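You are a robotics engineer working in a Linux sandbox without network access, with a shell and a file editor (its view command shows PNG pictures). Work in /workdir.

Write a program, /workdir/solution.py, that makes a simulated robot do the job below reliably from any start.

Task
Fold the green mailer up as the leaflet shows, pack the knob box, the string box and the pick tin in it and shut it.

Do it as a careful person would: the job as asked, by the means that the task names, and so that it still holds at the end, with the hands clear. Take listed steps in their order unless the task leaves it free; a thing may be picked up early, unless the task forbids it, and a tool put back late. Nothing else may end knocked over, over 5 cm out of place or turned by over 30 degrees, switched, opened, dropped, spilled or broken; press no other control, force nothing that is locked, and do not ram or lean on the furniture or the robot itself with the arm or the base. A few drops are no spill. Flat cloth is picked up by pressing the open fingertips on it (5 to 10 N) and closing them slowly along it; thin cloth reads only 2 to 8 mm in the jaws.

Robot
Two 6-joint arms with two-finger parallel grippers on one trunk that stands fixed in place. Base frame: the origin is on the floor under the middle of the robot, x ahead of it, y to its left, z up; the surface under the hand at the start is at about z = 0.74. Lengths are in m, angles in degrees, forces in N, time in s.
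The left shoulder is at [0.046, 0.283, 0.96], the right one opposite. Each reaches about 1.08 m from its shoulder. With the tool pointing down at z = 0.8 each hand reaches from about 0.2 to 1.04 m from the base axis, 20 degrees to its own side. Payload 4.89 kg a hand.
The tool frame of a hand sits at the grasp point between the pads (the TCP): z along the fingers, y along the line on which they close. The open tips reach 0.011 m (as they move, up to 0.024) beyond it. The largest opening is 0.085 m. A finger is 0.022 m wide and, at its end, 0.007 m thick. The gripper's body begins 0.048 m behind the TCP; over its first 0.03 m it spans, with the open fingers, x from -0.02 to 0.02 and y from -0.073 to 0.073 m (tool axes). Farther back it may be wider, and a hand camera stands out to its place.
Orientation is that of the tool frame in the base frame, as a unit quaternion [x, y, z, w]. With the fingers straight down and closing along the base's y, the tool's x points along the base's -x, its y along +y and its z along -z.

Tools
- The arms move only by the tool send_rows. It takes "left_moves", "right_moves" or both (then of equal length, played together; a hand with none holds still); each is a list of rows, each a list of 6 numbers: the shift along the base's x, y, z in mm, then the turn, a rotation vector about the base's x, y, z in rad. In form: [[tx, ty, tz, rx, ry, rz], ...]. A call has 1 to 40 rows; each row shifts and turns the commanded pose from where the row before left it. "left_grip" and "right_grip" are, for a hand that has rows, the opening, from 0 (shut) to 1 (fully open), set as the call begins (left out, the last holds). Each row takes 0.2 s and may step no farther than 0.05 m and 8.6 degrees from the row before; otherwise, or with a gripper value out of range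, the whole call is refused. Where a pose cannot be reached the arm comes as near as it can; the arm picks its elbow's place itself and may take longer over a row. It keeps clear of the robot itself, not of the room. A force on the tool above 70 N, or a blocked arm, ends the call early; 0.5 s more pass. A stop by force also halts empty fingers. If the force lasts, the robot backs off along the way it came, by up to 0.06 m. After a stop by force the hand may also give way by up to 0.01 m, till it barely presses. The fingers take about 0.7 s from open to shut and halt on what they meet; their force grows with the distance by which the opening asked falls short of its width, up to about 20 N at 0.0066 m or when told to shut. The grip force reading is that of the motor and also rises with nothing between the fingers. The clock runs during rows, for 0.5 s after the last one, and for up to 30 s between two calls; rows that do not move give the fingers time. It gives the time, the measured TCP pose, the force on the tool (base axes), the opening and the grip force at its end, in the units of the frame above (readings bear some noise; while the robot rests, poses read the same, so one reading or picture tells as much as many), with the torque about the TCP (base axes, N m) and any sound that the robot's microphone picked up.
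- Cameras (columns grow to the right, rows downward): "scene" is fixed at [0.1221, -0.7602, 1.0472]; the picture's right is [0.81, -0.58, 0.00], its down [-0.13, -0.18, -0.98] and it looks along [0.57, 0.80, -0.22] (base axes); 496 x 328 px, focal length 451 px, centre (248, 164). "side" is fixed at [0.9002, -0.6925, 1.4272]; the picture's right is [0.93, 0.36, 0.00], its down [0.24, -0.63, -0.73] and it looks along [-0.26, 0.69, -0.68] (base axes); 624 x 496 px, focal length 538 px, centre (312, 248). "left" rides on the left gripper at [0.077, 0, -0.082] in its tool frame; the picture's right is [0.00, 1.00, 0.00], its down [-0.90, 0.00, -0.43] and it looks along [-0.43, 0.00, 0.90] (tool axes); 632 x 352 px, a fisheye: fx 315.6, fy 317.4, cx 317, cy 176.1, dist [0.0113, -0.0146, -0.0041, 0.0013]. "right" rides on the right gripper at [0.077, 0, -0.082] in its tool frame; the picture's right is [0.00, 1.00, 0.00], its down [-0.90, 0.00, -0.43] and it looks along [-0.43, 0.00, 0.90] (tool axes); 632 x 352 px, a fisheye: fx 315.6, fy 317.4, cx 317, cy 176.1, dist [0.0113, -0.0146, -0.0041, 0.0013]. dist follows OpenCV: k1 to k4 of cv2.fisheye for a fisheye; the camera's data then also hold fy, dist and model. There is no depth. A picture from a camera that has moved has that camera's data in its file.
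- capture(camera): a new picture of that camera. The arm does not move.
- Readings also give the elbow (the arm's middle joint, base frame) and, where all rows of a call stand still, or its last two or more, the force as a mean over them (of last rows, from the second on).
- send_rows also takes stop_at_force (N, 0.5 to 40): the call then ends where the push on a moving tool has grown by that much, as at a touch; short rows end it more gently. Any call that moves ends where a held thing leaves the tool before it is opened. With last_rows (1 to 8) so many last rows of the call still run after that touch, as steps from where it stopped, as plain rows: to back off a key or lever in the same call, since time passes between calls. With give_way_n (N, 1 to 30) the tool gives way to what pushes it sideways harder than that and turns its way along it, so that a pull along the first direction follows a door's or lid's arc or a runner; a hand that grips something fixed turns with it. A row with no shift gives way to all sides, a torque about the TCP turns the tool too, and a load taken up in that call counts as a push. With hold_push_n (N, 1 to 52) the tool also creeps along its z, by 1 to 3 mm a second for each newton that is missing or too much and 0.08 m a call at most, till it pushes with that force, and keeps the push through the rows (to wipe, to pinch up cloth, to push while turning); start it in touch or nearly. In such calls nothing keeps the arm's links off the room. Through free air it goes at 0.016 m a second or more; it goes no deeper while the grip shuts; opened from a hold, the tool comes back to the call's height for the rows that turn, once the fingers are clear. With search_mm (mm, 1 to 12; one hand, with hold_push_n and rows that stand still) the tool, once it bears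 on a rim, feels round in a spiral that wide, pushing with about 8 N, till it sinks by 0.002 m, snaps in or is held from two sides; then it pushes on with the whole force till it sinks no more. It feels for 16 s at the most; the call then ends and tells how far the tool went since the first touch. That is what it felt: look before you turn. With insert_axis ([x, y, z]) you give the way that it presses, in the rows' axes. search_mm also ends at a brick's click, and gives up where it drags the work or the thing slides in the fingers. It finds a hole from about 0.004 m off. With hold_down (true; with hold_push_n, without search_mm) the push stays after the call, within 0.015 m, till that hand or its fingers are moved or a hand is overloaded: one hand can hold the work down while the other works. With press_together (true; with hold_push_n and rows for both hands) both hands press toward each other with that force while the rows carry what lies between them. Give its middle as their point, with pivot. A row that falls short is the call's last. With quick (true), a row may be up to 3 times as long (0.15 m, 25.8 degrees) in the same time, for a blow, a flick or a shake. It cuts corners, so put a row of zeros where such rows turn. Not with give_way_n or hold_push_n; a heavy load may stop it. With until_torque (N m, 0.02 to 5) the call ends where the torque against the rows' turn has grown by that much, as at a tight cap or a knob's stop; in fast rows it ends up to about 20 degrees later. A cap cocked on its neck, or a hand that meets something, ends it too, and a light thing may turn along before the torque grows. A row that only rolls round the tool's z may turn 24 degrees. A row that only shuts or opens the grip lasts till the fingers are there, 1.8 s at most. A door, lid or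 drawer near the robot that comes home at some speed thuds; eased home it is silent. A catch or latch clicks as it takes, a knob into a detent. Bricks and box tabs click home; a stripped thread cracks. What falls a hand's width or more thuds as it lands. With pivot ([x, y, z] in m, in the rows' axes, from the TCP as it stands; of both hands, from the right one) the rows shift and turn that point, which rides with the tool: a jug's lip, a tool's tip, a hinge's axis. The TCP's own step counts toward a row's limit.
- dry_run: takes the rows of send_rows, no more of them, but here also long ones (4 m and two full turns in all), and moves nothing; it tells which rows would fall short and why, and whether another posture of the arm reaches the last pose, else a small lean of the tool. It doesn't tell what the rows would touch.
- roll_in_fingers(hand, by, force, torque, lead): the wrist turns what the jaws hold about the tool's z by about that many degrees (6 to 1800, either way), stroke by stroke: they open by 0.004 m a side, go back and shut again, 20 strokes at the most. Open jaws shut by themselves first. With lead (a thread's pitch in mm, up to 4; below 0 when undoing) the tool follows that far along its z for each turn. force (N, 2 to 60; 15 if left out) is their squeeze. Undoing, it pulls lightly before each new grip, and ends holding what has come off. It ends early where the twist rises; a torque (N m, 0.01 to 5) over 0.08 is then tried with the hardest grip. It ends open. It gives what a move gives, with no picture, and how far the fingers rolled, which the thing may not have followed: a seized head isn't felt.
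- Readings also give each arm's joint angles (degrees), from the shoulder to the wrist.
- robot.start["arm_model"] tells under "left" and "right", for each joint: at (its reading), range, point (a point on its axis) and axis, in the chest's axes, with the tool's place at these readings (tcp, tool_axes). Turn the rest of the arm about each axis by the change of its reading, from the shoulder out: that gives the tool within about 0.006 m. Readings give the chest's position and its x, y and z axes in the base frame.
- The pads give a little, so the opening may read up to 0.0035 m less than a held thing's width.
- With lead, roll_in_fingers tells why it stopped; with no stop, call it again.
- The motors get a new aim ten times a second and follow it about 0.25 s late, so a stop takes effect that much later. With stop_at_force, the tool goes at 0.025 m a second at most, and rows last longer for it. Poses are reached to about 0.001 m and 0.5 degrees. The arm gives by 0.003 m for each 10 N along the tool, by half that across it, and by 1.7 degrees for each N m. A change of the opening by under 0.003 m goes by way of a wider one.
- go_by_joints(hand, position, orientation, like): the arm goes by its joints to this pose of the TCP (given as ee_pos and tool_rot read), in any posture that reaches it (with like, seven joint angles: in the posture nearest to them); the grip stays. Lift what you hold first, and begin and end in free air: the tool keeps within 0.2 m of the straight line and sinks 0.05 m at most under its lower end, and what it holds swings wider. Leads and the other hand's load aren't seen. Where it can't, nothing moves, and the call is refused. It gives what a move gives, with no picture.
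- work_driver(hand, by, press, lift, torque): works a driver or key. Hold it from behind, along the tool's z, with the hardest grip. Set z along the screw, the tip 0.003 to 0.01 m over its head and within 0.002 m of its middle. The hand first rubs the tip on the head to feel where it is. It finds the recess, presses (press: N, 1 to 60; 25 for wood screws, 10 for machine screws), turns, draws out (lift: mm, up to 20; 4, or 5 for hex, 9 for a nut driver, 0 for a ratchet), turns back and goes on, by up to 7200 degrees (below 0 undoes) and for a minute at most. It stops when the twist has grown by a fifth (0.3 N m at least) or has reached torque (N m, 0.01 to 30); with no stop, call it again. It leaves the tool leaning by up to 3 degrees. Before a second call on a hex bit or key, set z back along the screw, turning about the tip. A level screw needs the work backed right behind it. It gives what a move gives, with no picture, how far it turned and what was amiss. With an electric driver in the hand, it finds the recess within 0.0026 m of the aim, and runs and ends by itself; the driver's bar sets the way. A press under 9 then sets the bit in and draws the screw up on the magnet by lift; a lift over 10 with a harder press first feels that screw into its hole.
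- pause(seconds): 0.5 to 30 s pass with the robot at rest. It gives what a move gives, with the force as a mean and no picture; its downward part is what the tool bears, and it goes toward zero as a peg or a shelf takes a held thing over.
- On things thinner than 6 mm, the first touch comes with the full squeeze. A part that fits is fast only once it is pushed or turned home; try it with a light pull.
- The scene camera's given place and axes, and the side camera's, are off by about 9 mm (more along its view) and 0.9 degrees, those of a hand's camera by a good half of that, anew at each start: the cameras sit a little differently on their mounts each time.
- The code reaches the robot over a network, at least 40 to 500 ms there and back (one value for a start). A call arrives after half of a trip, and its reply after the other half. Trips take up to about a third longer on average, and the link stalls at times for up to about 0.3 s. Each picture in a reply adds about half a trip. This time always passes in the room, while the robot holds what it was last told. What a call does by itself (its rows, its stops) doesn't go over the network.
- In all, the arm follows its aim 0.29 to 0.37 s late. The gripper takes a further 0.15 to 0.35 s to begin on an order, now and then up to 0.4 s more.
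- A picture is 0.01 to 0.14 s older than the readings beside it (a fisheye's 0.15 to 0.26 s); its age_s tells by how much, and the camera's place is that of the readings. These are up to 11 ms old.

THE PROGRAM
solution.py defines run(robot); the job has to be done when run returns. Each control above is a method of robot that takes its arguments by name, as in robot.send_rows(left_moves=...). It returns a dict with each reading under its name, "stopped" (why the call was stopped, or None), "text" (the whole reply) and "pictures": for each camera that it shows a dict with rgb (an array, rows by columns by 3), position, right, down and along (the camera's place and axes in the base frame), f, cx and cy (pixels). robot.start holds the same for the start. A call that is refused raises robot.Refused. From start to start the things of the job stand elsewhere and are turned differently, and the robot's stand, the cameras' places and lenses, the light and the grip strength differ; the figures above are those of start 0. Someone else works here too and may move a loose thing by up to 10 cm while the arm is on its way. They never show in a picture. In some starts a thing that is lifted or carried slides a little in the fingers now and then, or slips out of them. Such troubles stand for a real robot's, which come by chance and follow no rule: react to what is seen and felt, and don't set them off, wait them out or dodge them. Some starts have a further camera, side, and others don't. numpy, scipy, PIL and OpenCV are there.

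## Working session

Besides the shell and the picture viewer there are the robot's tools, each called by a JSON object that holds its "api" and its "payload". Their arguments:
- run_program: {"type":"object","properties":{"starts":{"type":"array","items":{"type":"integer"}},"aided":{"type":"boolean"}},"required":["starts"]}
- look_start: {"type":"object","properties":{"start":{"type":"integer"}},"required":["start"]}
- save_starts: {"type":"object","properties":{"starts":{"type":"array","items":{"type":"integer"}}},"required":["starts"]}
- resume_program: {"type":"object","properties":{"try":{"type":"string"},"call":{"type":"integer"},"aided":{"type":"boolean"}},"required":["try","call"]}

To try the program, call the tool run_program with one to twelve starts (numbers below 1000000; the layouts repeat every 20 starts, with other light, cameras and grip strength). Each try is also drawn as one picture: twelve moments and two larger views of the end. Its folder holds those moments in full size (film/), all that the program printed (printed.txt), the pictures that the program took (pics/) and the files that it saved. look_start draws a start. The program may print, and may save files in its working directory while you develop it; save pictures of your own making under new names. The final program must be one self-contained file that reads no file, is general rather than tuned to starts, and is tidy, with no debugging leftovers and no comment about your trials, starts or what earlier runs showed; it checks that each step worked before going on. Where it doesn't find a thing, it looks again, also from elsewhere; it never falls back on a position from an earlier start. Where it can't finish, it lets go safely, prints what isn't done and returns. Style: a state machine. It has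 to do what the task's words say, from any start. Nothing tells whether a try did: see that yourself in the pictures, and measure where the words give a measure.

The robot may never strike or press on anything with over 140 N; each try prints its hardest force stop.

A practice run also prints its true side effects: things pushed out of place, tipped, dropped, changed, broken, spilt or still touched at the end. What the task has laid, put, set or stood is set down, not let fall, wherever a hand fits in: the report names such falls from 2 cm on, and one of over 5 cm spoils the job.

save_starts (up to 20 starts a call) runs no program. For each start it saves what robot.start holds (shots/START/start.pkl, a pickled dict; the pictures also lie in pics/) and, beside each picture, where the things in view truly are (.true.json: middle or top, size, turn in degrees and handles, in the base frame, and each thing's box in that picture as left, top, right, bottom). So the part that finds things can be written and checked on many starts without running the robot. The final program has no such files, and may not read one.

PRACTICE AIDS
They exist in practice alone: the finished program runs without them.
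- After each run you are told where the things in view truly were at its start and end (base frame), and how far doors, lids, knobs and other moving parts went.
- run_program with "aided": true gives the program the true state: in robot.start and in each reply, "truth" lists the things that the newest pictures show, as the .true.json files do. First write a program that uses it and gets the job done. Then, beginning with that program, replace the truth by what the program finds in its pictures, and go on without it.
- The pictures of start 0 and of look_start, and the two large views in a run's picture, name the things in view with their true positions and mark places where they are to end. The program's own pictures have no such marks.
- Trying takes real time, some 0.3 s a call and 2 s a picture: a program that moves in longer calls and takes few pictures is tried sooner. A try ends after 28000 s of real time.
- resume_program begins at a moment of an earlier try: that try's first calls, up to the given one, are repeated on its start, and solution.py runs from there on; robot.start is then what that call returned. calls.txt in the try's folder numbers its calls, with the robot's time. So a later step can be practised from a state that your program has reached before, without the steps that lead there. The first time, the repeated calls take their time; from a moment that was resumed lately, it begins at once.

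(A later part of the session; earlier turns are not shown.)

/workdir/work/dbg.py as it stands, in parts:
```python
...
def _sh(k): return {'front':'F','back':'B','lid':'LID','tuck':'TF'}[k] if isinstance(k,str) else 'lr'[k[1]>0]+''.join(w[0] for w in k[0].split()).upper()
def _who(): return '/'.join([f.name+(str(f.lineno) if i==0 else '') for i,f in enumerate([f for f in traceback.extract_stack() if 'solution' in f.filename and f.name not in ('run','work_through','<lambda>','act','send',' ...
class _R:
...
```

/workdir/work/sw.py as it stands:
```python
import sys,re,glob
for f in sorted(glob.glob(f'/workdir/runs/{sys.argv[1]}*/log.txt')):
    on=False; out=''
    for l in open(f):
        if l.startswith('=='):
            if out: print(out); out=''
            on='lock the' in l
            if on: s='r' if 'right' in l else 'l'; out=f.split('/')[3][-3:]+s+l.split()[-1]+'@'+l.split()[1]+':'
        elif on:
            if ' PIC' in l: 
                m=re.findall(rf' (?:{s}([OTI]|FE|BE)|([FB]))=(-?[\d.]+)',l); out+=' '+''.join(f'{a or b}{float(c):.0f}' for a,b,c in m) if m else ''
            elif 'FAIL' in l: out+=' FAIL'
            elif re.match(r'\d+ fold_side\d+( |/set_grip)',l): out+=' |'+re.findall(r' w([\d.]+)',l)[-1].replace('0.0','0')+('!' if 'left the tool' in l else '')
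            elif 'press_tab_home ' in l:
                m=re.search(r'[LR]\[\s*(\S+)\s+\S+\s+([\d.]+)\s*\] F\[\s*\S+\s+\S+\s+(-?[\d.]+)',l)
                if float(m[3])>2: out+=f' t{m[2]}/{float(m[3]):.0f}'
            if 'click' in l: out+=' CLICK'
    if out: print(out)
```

```bash
cd /workdir; sed -i "s/    for l in open(f):/    for l in open(f):\n        l=l.replace('\/_go','')/" work/sw.py; sed -i "s/'_insp','shift'/'_insp','shift','_go'/" work/dbg.py; sed -i "s/out+=f' t{m\[2\]}/out+=f' t{m[1]},{m[2]}/" work/sw.py; python work/sw.py 040 | sed 's/:.*|40[.0-9]* [^|]*|\(2[789]\)/: \1/'; sed -n '/lock the right side wall 0/,/lock the right side wall 1/p' runs/040_start102/log.txt | grep -E "fold_side[0-9]+/_go|SEE" | tail -8 | cut -c1-150
```

```text
100r0@212: 28.4 O89T97 |20.5 I81T85FE89 |14.2 I102T77 |9.7 T79 |22.0 I100 t91.8,65./3 CLICK t91.7,64.7/7 t91.5,64.3/10 I92
100l0@276: |0 I51T12O66 |0 T1O77I26 |39.4 O88 |39.9 I128FE92T16 |28.6! |28.6 I138O90FE90 |20.1 I131T34 |13.5 I124T49 |10.2 I122T57 |21.9 T48BE90 t-93.3,65./4 t-93.,64.8/9 t-92.8,64.7/12 T29I81 FAIL
100l1@333: 28.0 I118O89T39 |18.2! |18.4 I126O90T41 |13.2 I123T51 |9.3 I120FE90T59 |22.1 T49BE90 t-93.6,65.3/4 t-93.4,65./8 t-93.1,64.7/10 T32I81 FAIL
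100l2@386:
102r0@233: 28.0 I56O90FE93 |22.6 I68O89T94FE90 |19.2 I84T83 |18.0 I88T80 |22.3 I99T73 t92.4,66.2/2 t92.,65.8/6 t91.8,65.3/10 T53I57 FAIL
102r1@297:
103r0@223: 28.3 I56FE94 |22.0 I73O89T90FE90 |18.5 I89T80 |9.8 CLICK I100O90 |21.9 I99 t91.8,65.1/4 t91.5,64.2/8 t91.5,63.7/11 I90
103l0@285: |0 I13T29O77 |0 T17O78I7 |39.7 O90 |41.7 I42T99BE94 |28.7 I57 |23.0 I73T90FE92BE91 |18.5 I91T78 |9.5 I102FE90 |22.0 I100T80BE90 CLICK t-92.5,65./3 t-92.,64.5/6 t-91.4,64.2/8 I93
109r0@224: 28.8 I57O90T99 |21.2 I80O89FE89T86 |13.4! |13.2 CLICK I99O90T80 |9.2 |21.9 BE90 t93.,65.1/4 t92.9,64.2/8 t92.3,63.7/12 I90
109l0@284: 28.1 I58O90T99 |21.5 I76O89FE89T89 |14.5 I101T72 |9.3 I106T75 |21.8 I100T79 CLICK t-92.8,64.7/5 I99
112r0@230: F78B80 F90B90 |0 I32T8O79 |0 T2I20 |39.8 O90 |41.0 I44FE92T99 |29.6 I55 |21.6 I77FE90T87 |15.5 I100T72BE91 |9.2 I111T69BE90 |22.5 I109 t92.9,66./4 t92.9,65.9/9
112l0@289: 28.0 I58O90T99 |21.4 I79O89T86 |12.2! |12.4 I99T80 |9.6 CLICK O90 |22.1 t-93.1,64.9/5 t-92.5,64.1/8 I92
114r0@183: 28.9 I135O90FE92T19 |20.1 I131T33FE90 |13.8 I125T47 |10.5 I123T54 |22.7 T45 t93.4,64.6/4 t93.3,64.4/7 t93.,64.1/11 T26I76 FAIL
114r1@252: FAIL
114r2@275:
270 fold_side1324/_go (lF[-3.3  1.8 34.4]) R[115.2  -7.5  42.7] F[ 1.5  0.9 -0.8] w0.0
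272 fold_side1328/_go (lF[-2.9  1.4 34.8]) R[130.   -7.2  28.3] F[ 0.8  0.6 -0.5] w39.6
274 fold_side1329/_go (lF[-2.9  1.6 34.5]) R[101.7  -6.7  22.8] F[-0.   0.4  1.9] w40.6
276 fold_side1333/_go (lF[-3.4  1.9 35. ]) R[101.5  -6.8  21.9] F[2.9 1.4 4. ] w28.0
278 fold_side1333/_go (lF[-3.1  1.5 34.8]) R[99.9 -6.6 21.6] F[-0.6  1.7  5.2] w22.6
280 fold_side1333/_go (lF[-2.7  1.7 34.4]) R[98.6 -6.8 22. ] F[-3.4  1.3  6.7] w19.2
282 fold_side1333/_go (lF[-2.6  1.5 34.6]) R[97.9 -6.9 22.1] F[-2.5  3.9  7.1] w18.0
  SEE 294 r [0.49, 0.5, 0.67, 0.63] [ 2.2 -2.2  0.1] B=85(88) LID=4(0) lBE=101(93) rI=92(57) rO=51 rT=88(53)
```

```bash
cd /workdir; F='s/\/_go//; s/  */ /g'; sed -n '/raise the back wall 0/,/fold up the back/p' runs/040_start102/log.txt | grep -v "/press\|back_off\|hold" | sed "$F" | cut -c1-130; grep -h "SEE.* B=[0-9]*\(([0-9]*)\)\?$" runs/040_start1*/log.txt | grep -o " B=[23][0-9]\b.*" | tr '\n' ' '; echo; for r in 103 109; do sed -n '/shut the lid 0/,$p' runs/040_start$r/log.txt | grep -v "/press\|back_off\|release\|settle" | sed "$F" | cut -c1-170; done
```

```text
== 141 277s raise the back wall 0
152 PIC right
 SEE 152 r [0.81, 0.81, 0.84] [ 0. -2.3 0.3] lFE=-30(-33) B=-0(-0)
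153 raise_back1224 (lF[-1. -2.4 35.6]) R[ 1.4 278.4 39.2] F[ 0.7 -0.6 -0.1] w0.0
154 raise_back1225 (lF[-1.4 -2.3 36. ]) R[ 1.5 55.7 175.6] F[ 0.2 -0.3 0.3] w0.0
155 raise_back1225 (lF[-0.8 -2.4 35.3]) R[ 1.5 55.8 175.6] F[-0. 0.2 0.1] w0.0
156 raise_back1226 (lF[-0.9 -3.1 35.5]) R[ 0.8 172.4 134.8] F[-0.3 0.2 -0.1] w0.0
157 raise_back1227 (lF[-0.5 -2.3 35.5]) R[ 1.2 218.1 149.4] F[ 0.4 -0.6 0.1] w0.0
158 raise_back1228 (lF[-0.1 -1.7 35.2]) R[212.2 31.3 140.8] F[ 0. -0.7 -0.1] w0.0
159 raise_back1229/inspect/settle (lF[-0.8 -2.6 35.4]) R[190.5 -30.3 124.9] F[-0.1 -0.3 0.3] w0.0
160 PIC right
 SEE 160 r [0.8, 0.82, 0.82] [ 0.1 -1. 0.3] lFE=-30(-33) B=-0(0)
!! FAIL the back wall did not come off the table
== 163 325s raise the back wall 1
164 PIC right
 SEE 164 r [0.79, 0.79, 0.83] [ 0. -0.7 0.3] lFE=-30(-33) B=-0(0)
165 raise_back1224 (lF[ 0. -1. 35.7]) R[ 0.8 279.3 38.5] F[-0.6 -0.2 -0.9] w0.0
166 raise_back1225 (lF[-1.7 -2.3 35.3]) R[ 0.7 55.5 172.5] F[1.8 1.2 2.5] w0.0
167 raise_back1225 (lF[-0.8 -2.4 35. ]) R[ 0.8 55.7 172.6] F[1.1 1.1 2.4] w0.0
168 raise_back1226 (lF[-0.7 -2.1 35.2]) R[ 0.4 172.7 134.2] F[-0.4 2.2 2.4] w0.0
169 raise_back1227 (lF[-1.1 -2.6 35.3]) R[ 0.8 216.5 148.1] F[-1.1 0.6 -0.9] w0.0
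170 raise_back1228 (lF[-0.9 -2.2 35.3]) R[210.6 30. 140.8] F[ 0.3 -0.1 0.4] w0.0
171 raise_back1229/inspect/settle (lF[-0.7 -2.1 35. ]) R[190.5 -32.1 124.8] F[-0.3 -0.2 0.3] w0.0
172 PIC right B=31.6
 SEE 172 r [0.78, 0.78, 0.79] [-0.5 -1.7 0.4] lFE=-30(-33) B=32(32)
== 172 350s fold up the back wall 0
 B=33(32)  B=33  B=32(32)  B=32  B=32(31)  B=31  B=33(32)  B=33  B=32(32)  B=32  B=33(32)  B=33 
== 442 875s shut the lid 0
447 PIC right rT=93.2
 SEE 447 r [0.68, 0.77, 0.78] [ 0.8 -2.9 -0.4] F=88 lFE=86(89) B=90 rI=92(86) rO=93(90) rT=88(93) rW=88(92) lW=100(92)
448 shut1442/steady/hold L[-102.5 -3.6 74.5] F[-0. 0.4 0.1] w69.8 
455 PIC right
 SEE 455 r [0.76, 0.76, 0.75] [ 1.2 -2.6 -0.3] lFE=86(90) B=90(85) LID=-8(-1) rT=88(93) rW=88(92) lW=104(92)
456 shut1445 (lF[-0.4 -2.1 26.3]) R[ 1.3 30.4 186.8] F[-0.3 -0.2 0.2] w34.1
457 shut1447 (lF[ 0.3 -1.5 25.9]) R[ 0.1 -40. 84.8] F[-2. -2.2 2.9] w34.4
458 shut1447 (lF[-0.2 -1.5 25.6]) R[ 0.3 -42.2 71.9] F[ 0. -3. 4.] w35.1
459 shut1450 (lF[-0.8 -1.4 25.3]) R[ 0.2 -30.9 76.7] F[-0.1 3. 17.2] w35.1
460 shut1453 (lF[-0.1 -1.8 25.5]) R[ 0.2 -24.4 71.9] F[ 1.6 18.1 31.1] w39.6
461 shut1456 (lF[-0.9 1.5 2.2]) R[ 0.1 -30.9 73.2] F[-1.4 -2.8 6.6] w35.6 stopped in row 3 (left hand): the held thing left the tool; the commanded pose is now the measur
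462 shut1456/renew_holds L[-103.2 -3.5 45.4] F[-2.7 1.1 1. ] w72.2 
463 shut1456 (lF[-0.6 -0.7 -0.2]) R[ 1.3 -32.7 76.8] F[-0. 0.5 0.3] w41.6 stopped in row 4 (right hand): the held thing left the tool; the commanded pose is now the measu
464 shut1456 (lF[-0.2 0.3 0.1]) R[129.6 -33.4 126.1] F[ 0.6 -0.1 0. ] w34.6
470 PIC right green mailer[ 11.1 -13.7 741. -5.3 0. ] knob box[ 5.9 -6.1 754. 84.7 0. ] string box[ 65.6 -11.7 752. 92.7 0. ] pick tin[-49.1 6. 751. 70.7 0. ]
 SEE 470 r [0.5, 0.5, 0.66, 0.82] [ 1.6 -0.3 -0.7] F=86 lFE=86(90) B=93 LID=78 rBE=87(90) rI=92(86) rT=88(93) lO=94(90) rW=88(92) lW=104(91)
!! FAIL the lid does not stay shut
== 476 952s shut the lid 1
477 PIC right
 SEE 477 r [0.82, 0.87, 0.86] [ 1. -0.6 -0.5] F=85 lFE=86(90) B=93 rBE=87(90) rI=92(86) rT=88(93) lO=92(90) rW=88(92) lW=104(91)
478 shut1442/steady/hold L[-101.3 -3.6 73.3] F[-0.1 0.2 0. ] w70.6 
486 PIC right knob box[ -3.7 8.6 754. 89.5 0. ] string box[ 56.3 8. 752. 97.5 0. ] pick tin[-58.5 17. 751. 75.5 0. ] LID=77.6 TF=98.0 F=85.9 B=91.0
 SEE 486 r [0.8, 0.83, 0.84] [ 1.2 -1.2 -0.2] lFE=86(90) TF=91(98) B=94(91) rT=88(93) lO=97(90) lW=104(91)
487 shut1445 (lF[-0.3 -2.2 26.2]) R[ 0.6 31.5 186.9] F[ 0.2 -0.4 -0.1] w33.9
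488 shut1447 (lF[-0.4 -2.5 26.9]) R[ 0.7 -39.7 86.1] F[-0. -0.5 0. ] w33.9
489 shut1447 (lF[-0.6 -1.7 25.8]) R[ 1.2 -43.5 72.8] F[ 0.3 -5.9 7.7] w35.8
490 shut1450 (lF[-0.5 -1.7 25.8]) R[ -0.1 -29.5 77.1] F[ 1.5 3.2 14.6] w35.2
491 shut1453 (lF[-0.3 -7.3 21.3]) R[ 0. -31.4 67.1] F[ 4. 9.5 23.1] w37.4 stopped in row 9 (left hand): the held thing left the tool; the commanded pose is now the measur
492 shut1453/renew_holds L[-106.1 -7.4 44.8] F[-1.1 0.8 0.3] w71.5 
493 shut1453 (lF[-2.6 1.2 0.7]) R[ 0.4 -30.9 65.9] F[2.7 1.6 6.8] w36.8
494 shut1456 (lF[-0.4 -0.2 -0.1]) R[ -0. -33.1 75.1] F[ 0.6 -0.2 5.2] w34.5 stopped in row 3 (right hand): the held thing left the tool; the commanded pose is now the mea
495 shut1456 (lF[ 0.2 -0.3 0.2]) R[130. -32.9 124.9] F[0.3 0.5 0.8] w33.4
501 PIC right green mailer[ 11. -13.5 741. -6.2 0. ] knob box[ 5.1 -5.3 754. 83.8 0. ] string box[ 66. -12.6 752. 91.8 0. ] pick tin[-48.6 7.8 751. 69.8 0. ]
 SEE 501 r [0.68, 0.71, 0.74] [ 1.3 -1. -0.4] F=85 lFE=86(90) B=93 LID=93 rBE=87(90) rI=92(87) rT=88(93) rW=88(92) lW=104(91)
== 461 1031s shut the lid 0
466 PIC right
 SEE 466 r [0.75, 0.8, 0.81] [ 2.1 -0.4 -0.1] F=90 rFE=87(90) lFE=87(90) B=91 rI=92(87) rT=88(93) lI=92(98) lT=88(82) rW=93(97) lW=94(90)
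467 shut1442/steady/hold L[-104. -4.2 72. ] F[ 0.2 -0.1 0.1] w69.8 
475 PIC right
 SEE 475 r [0.88, 0.84, 0.84] [ 1.8 -0.3 -0.1] lFE=87(90) B=91(88) LID=-7(-1) rT=88(93) lI=92(98) lT=88(82) rW=93(97) lW=98(90)
476 shut1445 (lF[-0.4 -1. 27.4]) R[ 2. 29.9 184.6] F[-0.3 0.4 0.4] w34.2
477 shut1447 (lF[-0.3 -1.4 27.3]) R[ -1.2 -40.3 82.6] F[ 0.9 -2.2 4.5] w35.5
478 shut1447 (lF[-0.8 -1.2 27. ]) R[ -1.4 -42.4 72.4] F[ 2.4 -2.3 3.9] w35.5
479 shut1450 (lF[-0.8 -0.6 26.6]) R[ -1.6 -29.9 77.9] F[ 3. 3.3 17.8] w34.8
480 shut1453 (lF[-0.6 -1.1 27. ]) R[ -1.6 -25. 74.7] F[-1.4 17.2 37.8] w38.2
481 shut1456 (lF[-0.5 -0.6 27.2]) R[129.8 -37.4 117.6] F[ 0. 0.1 -0.9] w33.9
489 PIC right string box[ 58.7 6.6 752. 99.9 0. ]
 SEE 489 r [0.8, 0.83, 0.89] [ 2. 0.4 -0.2] F=90 rFE=87(90) lFE=87(90) B=93 LID=76 rI=92(87) rT=88(92) lI=92(97) lT=88(82) rW=93(97) lW=98(90)
!! FAIL the lid does not stay shut
== 495 1117s shut the lid 1
496 PIC right
 SEE 496 r [0.87, 0.86, 0.82] [-1.7 0.5 -0.2] F=90 rFE=87(90) lFE=87(90) B=93 rI=92(87) rO=98(90) rT=88(92) lI=92(97) lT=88(82) rW=93(97) lW=98(90)
497 shut1442/steady/hold L[-102.5 -2.7 75.8] F[ 0.1 -0.1 -0.2] w70.1 
504 PIC right LID=76.9 TF=100.8 B=91.2
 SEE 504 r [0.77, 0.86, 0.89] [ 1.2 0.4 -0.1] lFE=87(90) TF=89(101) rT=88(92) lI=92(97) lO=95(90) lT=88(82) lW=98(90)
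505 shut1445 (lF[-0.1 -2.4 28.7]) R[ 0.5 30.9 185.3] F[ 0. -0.1 -0.1] w34.2
506 shut1447 (lF[ 0.5 -2. 29.1]) R[ -1. -40.5 83.5] F[0.2 0.3 2.6] w34.2
507 shut1447 (lF[-0. -1.8 28.7]) R[ -1.1 -43.8 74.3] F[-2.1 -5.4 6.9] w35.7
508 shut1450 (lF[-0.3 -1.9 28.9]) R[ -0.5 -30.2 77.9] F[ 3. 3.7 16.1] w35.0
509 shut1453 (lF[-0.7 -7.2 23.7]) R[ -0.6 -31.3 65.6] F[ 2.8 9.9 23.2] w37.2 stopped in row 11 (left hand): the held thing left the tool; the commanded pose is now the me
510 shut1453/renew_holds L[-98.6 -5.6 50.2] F[-1.4 -3.2 7.4] w72.7 
511 shut1453 (lF[-1.8 -1.5 4.1]) R[ -0.4 -31.2 67.5] F[-1.5 2.8 5.6] w35.8
512 shut1456 (lF[-1.4 -1.4 4.9]) R[132.7 -32.6 124.8] F[ 0.7 -0.5 0.6] w34.4
516 PIC right green mailer[ 8.2 -11.3 741. -7.1 0. ] knob box[ 2.8 -4.8 754. 81.9 0. ] string box[ 64.5 -11.3 752. 91.9 0. ] pick tin[-53.3 8.3 751. 71.9 0. ] lT=83.4 lI=
 SEE 516 r [0.74, 0.78, 0.81] [ 1.1 -0.1 0.6] F=89 rFE=87(90) lFE=87(90) B=94 LID=91 rI=92(87) rT=88(92) lI=92(96) lT=88(83) rW=93(97) lW=98(89)
```

View /workdir/runs/040_start103/film.png

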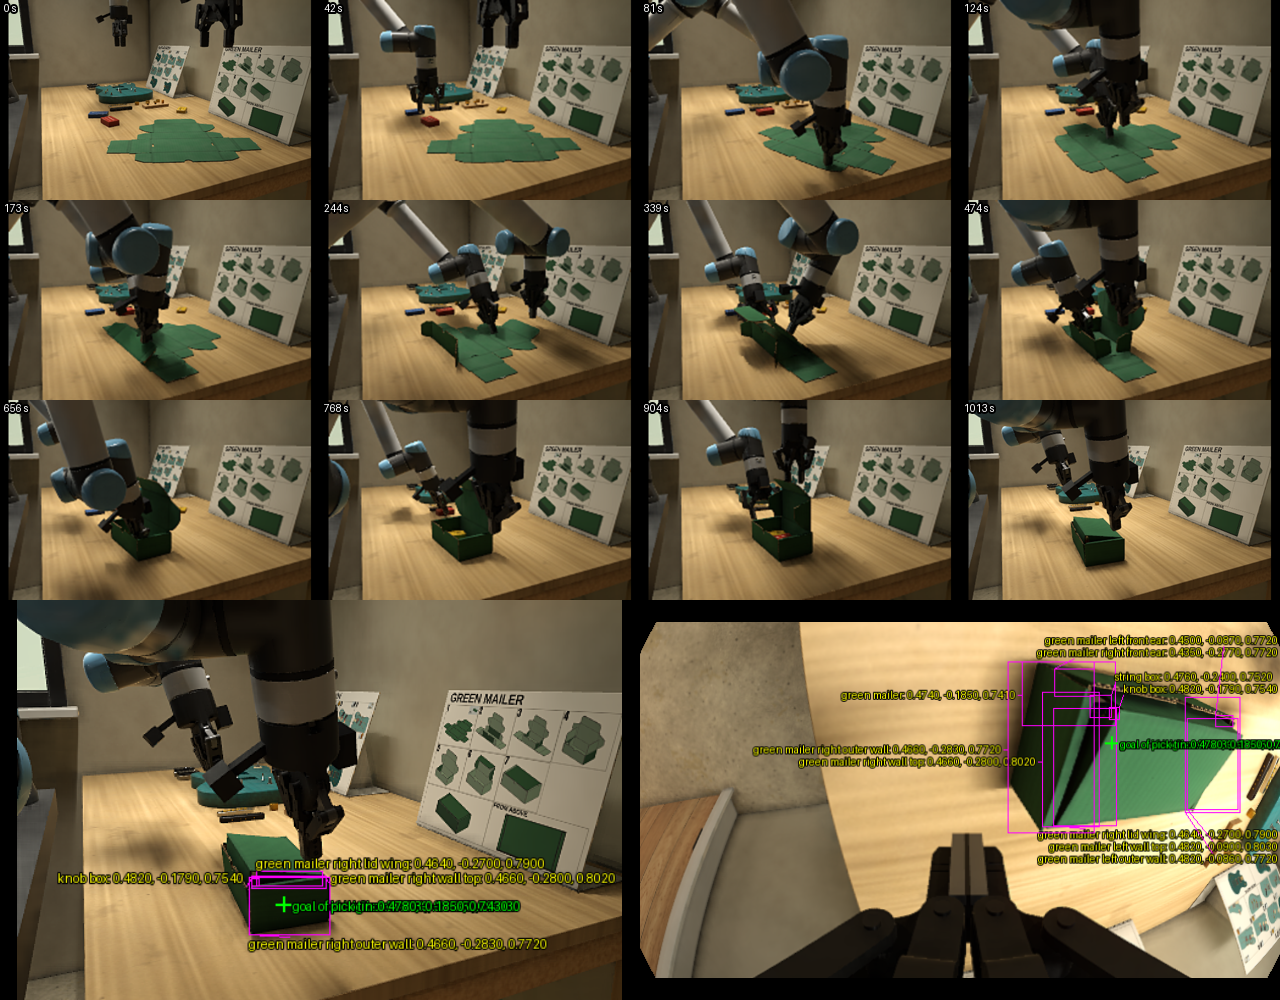

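```bash
cd /workdir/work; wc -l src/*.py; cat src/p7_states.py
```

```text
   41 src/p0_head.py
  118 src/p1_model.py
  175 src/p2_vision.py
  149 src/p3_table.py
  129 src/p4_layout.py
  163 src/p5_arms.py
  262 src/p6_job.py
  470 src/p7_states.py
 1507 total


class Job(Workplace):
    """The states of the job. Each looks first, does what is missing and checks the result."""

    attempt = 0

    # ------------------------------------------------------------ getting ready

    def survey(self):
        arms, wider = self.arms, 40 * self.attempt
        arms.move({hand: [(*arms.tip(hand)[:2], 380)] for hand in HANDS}, step=40, rest=0, grip=85)
        views = self.views_from(*({"left": ((x + wider, 120 + wider, z), stance(lean, left)),
                                   "right": ((x + wider, y, z), stance(lean, right))}
                                  for x, y, z, lean, left, right in (
                                      (420, -280, 400, (18, 0), FORWARD, FORWARD),
                                      (550, -330, 370, (0, 5), (0, 1), (0, -1)),
                                      (580, -220, 370, (0, 0), FORWARD, FORWARD))))
        plan = self.find_blank(views, self.mounts.values())
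        self.items = {item: plan.find_item(item) for item in ITEMS}
        for item in ITEMS:
            require(self.items[item] is not None, f"the {item.name} is not to be seen")
        self.layout = Layout(plan, self.mailer.pose, self.items)
        self.route = self.layout.route(self.mailer.pose, self.layout.work_pose(self.items), self.items)

    def find_blank(self, views, mounts=()):
        plan = Plan(views)
        self.mailer = Mailer(plan.find_blank()[0])
        self.mailer.fit(views, mounts=mounts)
        require(self.mailer.fit(views, mounts=mounts) > 0.6, "the flat mailer is not to be seen")
        return plan

    def clear_space(self):
        layout, goal = self.layout, self.route[-1]
        needed = np.vstack([layout.swept(self.route), placed(NEEDS_ROOM, goal)])
        self.arms.go("right", ((480, -430, 300), stance(camera=FORWARD)), step=40, rest=0)
        for item in ITEMS:
            gap = layout.distance_to([footprint(item, self.items[item])])
            if layout.in_the_way(gap, needed, self.mailer.pose) or layout.least(gap, placed(NEEDS_ROOM, goal)) < 9:
                pose = layout.parking_pose(item, self.items, needed, goal)
                height = self.pick(item, 0, self.grip_margin())
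                rotation = stance(camera=-heading(pose[2]))
                self.carry(item, ((*pose[:2], height + 38), rotation), (*pose[:2], height + 14))
                self.set_down(item, pose[:2], height, rotation)
                self.items[item] = pose
                self.arms.go("left", (*pose[:2], 90))
                require(fit_item(item, [self.capture("left")], pose[:2]) is not None,
                        f"the {item.name} is not where it was put")

    def grip_margin(self):
        return (8, 8, 4)[self.attempt % 3]

    def place_blank(self):
        """Slide and turn the blank to its work pose, stroke by stroke, under two fingertips."""
        via, goal = placed(PIVOT, self.route[1]), self.route[-1]
        for _ in range(7):
            pose = self.look_at_blank()
            pose[2] = self.route[0][2] + wrap(pose[2] - self.route[0][2])
            left_to_turn = goal[2] - pose[2]
            if abs(left_to_turn) < 3 and np.linalg.norm(pose[:2] - goal[:2]) < 9:
                return
            spots, turn = choose_spots(pose[2], left_to_turn)
            stations = [pose]
            if abs(left_to_turn) > 15:
                stations += [pose_about(via, pose[2]), pose_about(via, pose[2] + turn)]
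            if abs(left_to_turn - turn) < 1 or len(stations) == 1:
                stations.append(goal)
            self.slide_blank(dict(zip(HANDS, spots)), stations)
            self.route[0] = stations[-1]
        raise StepFailed("the mailer does not follow the fingers")

    def look_at_blank(self):
        x, y = placed(PIVOT, self.mailer.pose)
        self.find_blank(self.views_from({
            hand: ((min(x, 640), y - 170 * side, 230), stance((8, -12 * side), FORWARD))
            for hand, side in SIDE_OF.items()}))
        return self.mailer.pose.copy()

    def slide_blank(self, spots, stations):
        arms = self.arms
        rotations = {hand: stance((-4, -8 * side), FORWARD) for hand, side in SIDE_OF.items()}
        for heights, step in (((70, 18), 30), ((3,), 4)):
            for hand in HANDS:
                arms.use_tip(hand)
                arms.resync(hand)
            arms.move({hand: [((*placed(spots[hand], stations[0]), z), rotations[hand]) for z in heights]
                       for hand in HANDS}, step, grip=0)
        there = self.mailer.fit([self.capture(hand) for hand in HANDS]) > 0.4
        if there and np.linalg.norm(self.mailer.pose[:2] - stations[0][:2]) < 10:
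            require(arms.press({hand: (ANY, ANY, 18) for hand in HANDS}, stride=4, tolerance=5),
                    "the fingers do not bear on the mailer")
            poses = [pose for a, b in zip(stations, stations[1:]) for pose in between(a, b)[1:]]
            arms.move({hand: [(*placed(spots[hand], pose), arms.aim(hand)[0][2]) for pose in poses]
                       for hand in HANDS}, step=4.5)
            self.mailer.pose = stations[-1].copy()
        arms.move({hand: [arms.aim(hand)[0] + (0, 0, 40)] for hand in HANDS}, rest=0)

    def calibrate(self):
        """Refine both cameras' mounts and the blank's pose from close views all round it."""
        self.in_place = True
        places = [lambda s: ((150 * s, 20, 200), stance((0, 14))),
                  lambda s: ((170 * s, 70, 190), stance((0, 0), (s, 0.5))), standby]
        views = self.views_from(*({hand: place(side) for hand, side in SIDE_OF.items()} for place in places))
        self.find_blank(views, self.mounts.values())

    # ------------------------------------------------------------ long walls

    def lift_edge(self, side, panel, edge, length, push, angle):
        """Get a flat flap off the table: push on its cut edge and draw that up along its arc."""
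        hand, arms, rotation = HAND_ON[side], self.arms, stance()
        inward = -np.array([*SHAPE.panels[SHAPE.index[panel]].outward, 0.0])
        spot = np.array([*edge, 0]) - inward * (tip_extent(rotation, inward) + 4)
        arms.use_tip(hand)
        arms.hop(hand, spot + (0, 0, 10), rotation, 70, grip=0)
        arms.settle(hand, spot + (0, 0, 0.3), rotation, step=3)
        arms.press({hand: (ANY, ANY, 3)}, tolerance=1.5)
        arms.press({hand: np.where(inward, -push * inward, (ANY, ANY, 2))}, 2.5, 1.7, rounds=10)
        start = arms.aim(hand)[0]
        arc = [start + inward * length * (1 - cos) + (0, 0, 0.6 + length * sin)
               for cos, sin in heading(np.linspace(0, angle, 13)[1:])]
        arms.go(hand, *arc, rest=3)
        arms.go(hand, (*(start - 8 * inward)[:2], arc[-1][2]), step=8)

    def crease(self, hand, outward):
        """Press a long wall that is folded inward down till its crease is set."""
        arms = self.arms
        corners = arms.aim(hand)[1].apply([(x, y, 0) for x in (-11, 11) for y in (-7, 7)])
        for _ in range(9):
            tip, force = arms.tip(hand), arms.force(hand)
            _, y, z = (tip + corners).T
            angle = np.degrees(np.arctan2(z - 3.1, y * outward - 51.6)).max()
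            if angle > 160 or force[2] > 34:
                return
            slide = 0.2 * (force[1] - 0.25 * outward * force[2]) - outward * np.clip(tip[1] * outward - 6.6, 0, 2.5)
            arms.shift(hand, (0.2 * force[0], slide, -np.clip(0.7 * (161 - angle), 2.5, 6)), step=3, rest=3)

    def fold_front(self):
        arms, folds, rotation = self.arms, self.mailer.folds, stance((15, 0))
        self.steady(RIGHT, floor_hold(0, 32, (-25, 5), 8), {"front": (0, 104)})
        if folds["front"] < 14:
            self.lift_edge(RIGHT, "front", (28, -112.2), 60.5, 18, 50)
            self.inspect(RIGHT, {"front": (0, 50)})
            require(folds["front"] >= 14, "the front wall did not come off the table")
        self.hold(LEFT, floor_hold(0, 32, (-25, 5), 3))

        def wall(angles, radius):
            return [on_flap((60, -51.6, 1.5), (0, -1, 0), (0, 0, 1), a, radius, rotation) for a in angles]

        under = min(20, self.mailer.point("front", 0, -112)[2] - 4)
        arms.go("right", ((150, -138, 70), rotation), (60, -138, 50), (60, -135, under))
        arms.go("right", (60, -115, under), (60, -100, 32), (60, -85, 42),
                *wall(np.linspace(80, 137, 9), 50), step=8, rest=3)
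        self.crease("right", -1)
        arms.go("right", *wall(np.linspace(140, 75, 8), 46), (60, -110, 60), (170, -100, 90), rest=0)
        folds.update({"front": 90, ("front ear", RIGHT): -38, ("front ear", LEFT): -38})
        self.inspect(RIGHT, {"front": (10, 104)})
        require(folds["front"] > 82, "the front wall does not stand")

    def bend_tuck(self):
        """Give the tuck flap its bend; it is then also the handle by which the lid is raised."""
        arms, folds = self.arms, self.mailer.folds
        self.steady(RIGHT, floor_hold(-25, 140, (-25, -5), -8), {"tuck": (0, 70)})
        if folds["tuck"] < 14:
            arms.go("right", (180, 267, 90), rest=0)
            self.lift_edge(RIGHT, "tuck", (0, 267), 54.5, 17, 50)
            arms.go("right", (180, 267, 90), rest=0)
            self.inspect(RIGHT, {"tuck": (0, 50)})
            require(folds["tuck"] >= 14, "the tuck flap did not come off the table")
        self.hold(LEFT, floor_hold(-25, 140, (-25, -5), -2))
        under = min(17, self.mailer.point("tuck", 0, 267)[2] - 4)
        arms.go("right", ((180, 280, 90), stance()), (0, 286, 45), rest=0)
        arms.go("right", (0, 284, under), (0, 270, under), (0, 256, 29), (0, 242, 37),
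                on_flap((0, 212.3, 1.5), (0, 1, 0), (0, 0, 1), 92, 38, stance()), step=6, rest=3)
        arms.go("right", (0, 240, 38), (0, 255, 38), (0, 275, 38), (180, 267, 90), rest=0)
        self.inspect(RIGHT, {"tuck": (0, 70)})
        require(folds["tuck"] > 36, "the tuck flap did not take its bend")

    def raise_back(self):
        arms, folds = self.arms, self.mailer.folds

        def hook(angles):
            return [(0, 62.6, 1.5) + Rotation.from_euler("x", a, degrees=True).apply([0, 168, 36])
                    for a in angles]

        self.steady(RIGHT, floor_hold(-15, -8, (-25, -12), -2), {"back": (0, 50)})
        if folds["back"] < 24:
            arms.go("right", ((180, 280, 90), stance()), (0, 280, 38), rest=0)
            arms.go("right", *hook(np.linspace(folds["back"], 80, 17)), step=8, rest=3)
            arms.go("right", *hook(np.linspace(75, 38, 8)))
            arms.shift("right", (0, 45, 15), step=8, rest=0)
            arms.go("right", (200, 220, 150), (210, 30, 140), rest=0)
            self.inspect(RIGHT, {"back": (0, 50)})
        require(folds["back"] >= 24, "the back wall did not come off the table")

    def fold_back(self):
        arms, folds = self.arms, self.mailer.folds
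        first, last = stance((10, 10)), stance((10, 24))

        def wall(angle, radius=138, rotation=first):
            return on_flap((20, 51.6, 1.5), (0, 1, 0), (0, 0, 1), angle, radius, rotation)

        if folds["back"] < 45:  # The lid's weight would tip the mailer over while no hand is on it.
            self.hold(RIGHT, flap_hold(RIGHT)._replace(force=(ANY, ANY, 10)))
        self.steady(RIGHT, flap_hold(LEFT), {"back": (14, 100)})
        corner = [(20, *((60.6, -20.5) + 161 * heading(a))) for a in np.linspace(22, 80, 9)]
        arms.go("right", (210, 30, 140), ((200, 235, 140), first), (20, 235, 120), *corner,
                *map(wall, np.linspace(88, 143, 9)), rest=3)
        arms.go("right", *[wall(143 - 6 * t, 138 - 88 * t, blend(first, last, 1.5 * t))
                           for t in np.linspace(0, 1, 12)], rest=3)
        self.crease("right", 1)
        arms.go("right", *[wall(137, 138 - 88 * t, blend(first, last, 1.5 * t)) for t in np.linspace(1, 0, 8)],
                *map(wall, np.linspace(130, 80, 8)), (20, 95, 235), (200, 60, 235), rest=0)
        folds.update({"back": 88, "lid": 0, ("back ear", RIGHT): -30, ("back ear", LEFT): -30})
        self.inspect(RIGHT, {"back": (14, 104), "front": (60, 104)})
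        require(folds["back"] > 77, "the back wall does not stand")

    # ------------------------------------------------------------ ears and side walls

    def fold_ears(self, side):
        hand, arms, folds = HAND_ON[side], self.arms, self.mailer.folds

        def back_ear(angle):
            rotation = stance((45 * side, np.interp(angle, [0, 90], [5, -20])))
            return on_flap((95 * side, 51.6, 14), (side, 0, 0), (0, -1, 0), angle, 33, rotation)

        def front_ear(angle):
            rotation = stance(heading(angle)[::-1] * [25 * side, -8])
            return on_flap((95 * side, -51.6, 12), (side, 0, 0), (0, 1, 0), angle, 33, rotation)

        self.inspect(side)
        for name, ear, approach in (
            ("back ear", back_ear, [((200 * side, 115, 60), back_ear(-60)[1]), (120 * side, 115, 20)]),
            ("front ear", front_ear, [((170 * side, -110, 70), stance()),
                                      ((110 * side, -115, 30), front_ear(-60)[1])]),
        ):
            panel = (name, side)
            self.steady(side, flap_hold(-side))
            for bend in (170, 175, 180):
                if folds[panel] > 87:
                    break
                arms.go(hand, *approach, *map(ear, np.linspace(-60, bend, 22)), rest=3)
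                arms.go(hand, *map(ear, np.linspace(bend, 60, 8)), (170 * side, -15, 50), rest=0)
                self.inspect(side, {SHAPE.panels[SHAPE.index[panel]].parent: (72, 98), panel: (-60, 120)})
            require(82 < folds[panel] < 108, f"a {name} does not stay folded in")

    def square_walls(self, side):
        """Stand both long walls upright, so that the side wall fits between them."""
        hand, arms, mailer = HAND_ON[side], self.arms, self.mailer
        for extra in (0, 2, 4, None):
            self.steady(side, inside_hold(-side), {"back": (70, 100), "front": (70, 100)})
            wing = mailer.point("lid", 0, 175)[1]
            if (mailer.folds["front"] > 87.5 and 50 < wing < 57) or extra is None:
                break
            if mailer.folds["front"] <= 87.5:
                arms.go(hand, ((170 * side, -90, 70), stance((25 * side, -10))), (76 * side, -90, 50),
                        (76 * side, -70, 50))
                arms.go(hand, (76 * side, -60.5 + extra, 50), step=2, touch=2.5)
                arms.go(hand, (76 * side, -90, 50), (190 * side, -90, 80), rest=0)
            if not 50 < wing < 57:
                start, end = (100, 65.5 - extra) if wing > 54 else (20, 40.5 + extra)
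                arms.go(hand, ((200 * side, start, 125), stance((55 * side, 0))), (120 * side, start, 125),
                        (120 * side, (start + end) / 2, 125))
                arms.settle(hand, (120 * side, end, 125), stance((55 * side, 0)), step=3, rest=3)
                arms.go(hand, (120 * side, (start + end) / 2, 125), (200 * side, (start + end) / 2, 125), rest=0)
        require(min(mailer.folds["front"], mailer.folds["back"]) > 85, "the long walls do not stay upright")

    def fold_side(self, side):
        hand, arms, folds = HAND_ON[side], self.arms, self.mailer.folds
        outer, top, inner = ((name, side) for name in ("outer", "top", "inner"))

        def leaning(angle):
            return Rotation.from_euler("y", angle * side, degrees=True) * stance((0, -10))

        def about_hinge(angle, radius):
            x, z = (98.3, 1.5) + radius * heading(angle)
            return (x * side, -8, z), leaning(55)

        self.inspect(side)
        self.square_walls(side)
        if self.mailer.point(inner, 226 * side, 0)[2] < 11:
            self.lift_edge(side, inner, (225.6 * side, -25), 60, 10, 57)
            self.inspect(side, {inner: (0, 50)})
            require(folds[inner] > 9, "the side wall did not come off the table")
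        arms.go(hand, ((250 * side, -8, 40), leaning(55)), (240 * side, -8, 10),
                *[about_hinge(a, np.interp(a, [4, 10, 25, 80], [119, 113, 108, 100]))
                  for a in np.linspace(4, 90, 16)], rest=0)
        arms.go(hand, *map(about_hinge, (70, 45, 25, 12, 14), (105, 115, 115, 95, 58)),
                *[about_hinge(a, 52) for a in np.linspace(18, 78, 10)], (115 * side, -8, 42), rest=0)
        outer_finger = np.sign(leaning(0).apply([0, 1, 0])[0]) * side
        arms.use_tip(hand, 40, 20 * outer_finger)
        arms.go(hand, (130 * side, -8, 28), rest=5, grip=40)
        arms.go(hand, (122 * side, -8, 48), (103 * side, -8, 52), ((101.5 * side, -8, 45), leaning(25)),
                ((101 * side, -8, 22), leaning(0)), step=4, turn=4, rest=3)
        for opening in (28, 18, 12, 8):
            arms.use_tip(hand, max(opening, 9), max(opening, 9.6) / 2 * outer_finger)
            arms.go(hand, (100 * side, -8, 20), step=2, rest=4, grip=opening)
        arms.set_grip(hand, 22)
        self.press_tab_home(side)
        folds.update({outer: 90, top: 88, inner: 92})
        self.inspect(side, {outer: (30, 96)})
        require(folds[outer] > 84, "the side wall did not lock")

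    def press_tab_home(self, side):
        hand, arms = HAND_ON[side], self.arms
        arms.use_tip(hand)
        arms.go(hand, (95 * side, -8, 80), (130 * side, -30, 85), rest=0)
        arms.go(hand, ((130 * side, -30, 85), stance((0, -10), (side, 0))), (93 * side, -15, 80),
                (93 * side, -15, 72), grip=0)
        arms.resync(hand)
        for height in (66, 64, 62, 60):
            arms.go(hand, (93 * side, -15, height), step=2, rest=3)
            if arms.force(hand)[2] > 9:
                break
        arms.go(hand, (93 * side, -15, 80), (160 * side, -35, 100), rest=0)

    # ------------------------------------------------------------ packing

    @staticmethod
    def way_in(x):
        """Past the front wall and under the tuck flap, down into the mailer."""
        steep = stance((0, -30))
        return [((x, -30, 92), steep), ((x, -4, 80), steep), ((x, -2, 50), steep), ((x, 1, 34), stance((0, -22)))]

    def look_inside(self, item):
        """The item's pose in the mailer, or None if it is not seen there."""
        self.arms.use_tip("left")
        self.arms.go("left", ((self.arms.tip("left")[0], -40, 150), stance((0, -15))),
                     ((0, -22, 150), stance()), grip=0)
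        pose = Plan([self.capture("left")]).find_item(item)
        self.arms.go("left", ((0, -35, 140), stance((0, -28))), rest=0)
        if pose is not None:
            self.items[item] = pose
            if np.all(abs(self.item_pose(item)[:2]) < (90, 50)):
                return self.item_pose(item)
        return None

    def pack(self, item, end):
        """Set the item down in the mailer and slide it to that end (0: leave it in the middle)."""
        arms = self.arms
        self.inspect(RIGHT)
        arms.go("right", ((270, -60, 140), stance((15, -12))), rest=0)
        pose = self.look_inside(item) if self.attempt else None
        if pose is None:
            x = 20 * end if end else self.middle_of_gap()
            height = self.pick(item, 22, self.grip_margin())
            point, rotation = arms.aim("left")
            self.carry(item, *self.detour(point, rotation, point[2])[::-1],
                       ((-260, -30, point[2]), stance((0, -22))), (-170, -30, point[2]))
            self.capture("left")
            self.carry(item, ((-150, -30, 92), stance((0, -30))), *self.way_in(x))
            self.set_down(item, (x, 1), height + CARD, stance((0, -22)))
            arms.go("left", *self.way_in(x)[::-1], rest=0)
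            pose = self.look_inside(item)
            require(pose is not None, f"the {item.name} is not in the mailer")
        for _ in range(2):
            span = footprint(item, pose)[:, 0] * end
            if not end or span.max() > 74:
                break
            start, stop = end * (span.min() - 17), end * (78 - np.ptp(span) - 7)
            arms.go("left", *self.way_in(start), (start, 4, 12))
            arms.settle("left", (stop, 4, 12), stance((0, -22)), step=6)
            arms.go("left", (stop - 5 * end, 4, 12), *self.way_in(stop - 5 * end)[::-1], rest=0)
            pose = self.look_inside(item)
            require(pose is not None, f"the {item.name} is not in the mailer")
        arms.go("left", (-170, -40, 130), rest=0)

    def middle_of_gap(self):
        right, left = (footprint(item, self.item_pose(item))[:, 0] for item in (STRING_BOX, PICK_TIN))
        return (right.min() + left.max()) / 2

    # ------------------------------------------------------------ closing

    def fold_wing(self, side):
        hand, arms, folds, panel = HAND_ON[side], self.arms, self.mailer.folds, ("wing", side)

        def wing(angle):
            rotation = stance((55 * side, np.interp(angle, [0, 90], [5, -25])))
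            return on_flap((87.1 * side, 51.6, 112), (side, 0, 0), (0, -1, 0), angle, 38, rotation)

        self.inspect(side)
        self.steady(side, pinch_hold(-side), {panel: (-20, 120)})
        for bend in (180, 186, 192):
            if folds[panel] > 88:
                break
            arms.go(hand, ((200 * side, -30, 130), stance((30 * side, 0))), ((200 * side, 95, 125), wing(-25)[1]),
                    (125 * side, 95, 115), *map(wing, np.linspace(-25, bend, 22)), rest=3)
            arms.go(hand, *map(wing, np.linspace(bend, 70, 8)), (170 * side, 0, 120), rest=0)
            self.inspect(side, {panel: (-20, 120)})
        require(85 < folds[panel] < 110, "a wing of the lid does not stay folded in")

    def shut(self):
        """Take the tuck flap between the open fingers, lead it in behind the front wall and press."""
        arms, folds, gap = self.arms, self.mailer.folds, 34

        def leaning(angle):
            return stance((0, -angle), (1, 0))

        def on_lid(angle, radius):
            return np.array([0, *((50.5, 62.4) + radius * heading(90 + angle))])

        def on_tuck(lid, tuck, lean):
            return on_flap(on_lid(lid, 99.8), (0, 0, 1), (0, -1, 0), lid + tuck, 31, leaning(lean), 7)

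        self.inspect(RIGHT)
        self.steady(RIGHT, rim_hold(LEFT))
        far_finger = np.sign(leaning(0).apply([0, 1, 0])[1])
        arms.use_tip("right", gap, -far_finger * (gap / 2 + 3.5))
        arms.go("right", ((190, 0, 240), leaning(0)), (0, 50, 240), on_tuck(-5, 22, 0), on_tuck(0, 47, 0), grip=gap)
        arms.resync("right")
        arms.go("right", *map(on_tuck, (4, 8, 20, 35, 48, 58, 66), (70, 90, 95, 104, 120, 121, 121),
                              (0, 5, 5, 10, 18, 28, 35)), step=3.5, rest=3)
        arms.use_tip("right", gap, far_finger * gap / 2)
        arms.go("right", (on_lid(69, 72), leaning(15)), (on_lid(73, 84), leaning(0)), on_lid(85, 84), step=3, turn=4)
        arms.resync("right")
        for height in (64, 61, 59.5):
            arms.go("right", (0, -33, height), step=2, rest=3)
            if arms.force("right")[2] > 5:
                break
        arms.go("right", (0, -33, 80), (0, -33, 110), (130, -33, 125), step=15, rest=0)
        self.stand_by(LEFT)
        folds.update({"lid": 90, "tuck": 90})
        self.inspect(RIGHT, {"lid": (0, 94)})
        require(folds["lid"] > 85, "the lid does not stay shut")


State = namedtuple("State", "goal action tries")
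STATES = (
    State("find the mailer and the parts", Job.survey, 3),
    State("make room for the work", Job.clear_space, 6),
    State("turn the mailer to the robot", Job.place_blank, 3),
    State("measure the mailer's place", Job.calibrate, 2),
    State("fold up the front wall", Job.fold_front, 4),
    State("bend the tuck flap", Job.bend_tuck, 4),
    State("raise the back wall", Job.raise_back, 3),
    State("fold up the back wall", Job.fold_back, 3),
    State("fold in the right ears", lambda job: job.fold_ears(RIGHT), 3),
    State("fold in the left ears", lambda job: job.fold_ears(LEFT), 3),
    State("lock the right side wall", lambda job: job.fold_side(RIGHT), 4),
    State("lock the left side wall", lambda job: job.fold_side(LEFT), 4),
    State("pack the string box", lambda job: job.pack(STRING_BOX, RIGHT), 6),
    State("pack the pick tin", lambda job: job.pack(PICK_TIN, LEFT), 6),
    State("pack the knob box", lambda job: job.pack(KNOB_BOX, 0), 6),
    State("fold in the right wing", lambda job: job.fold_wing(RIGHT), 3),
    State("fold in the left wing", lambda job: job.fold_wing(LEFT), 3),
    State("shut the lid", Job.shut, 3),
)


def work_through(job, index=0):
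    """Run the states in turn, each again where it fails; gives the states that are not done."""
    while index < len(STATES) and job.attempt < STATES[index].tries:
        try:
            STATES[index].action(job)
            index, job.attempt = index + 1, 0
        except StepFailed as failure:
            print(f"Could not {STATES[index].goal}: {failure}.")
            job.attempt += 1
            try:
                job.back_off(let_go=job.attempt == STATES[index].tries)
            except StepFailed as trouble:
                print(f"Could not take the hands away: {trouble}.")
    return STATES[index:]


def run(robot):
    undone = work_through(Job(robot))
    if undone:
        print("Not done: " + ", ".join(state.goal for state in undone) + ".")
    else:
        print("The mailer is folded, packed and shut.")
```

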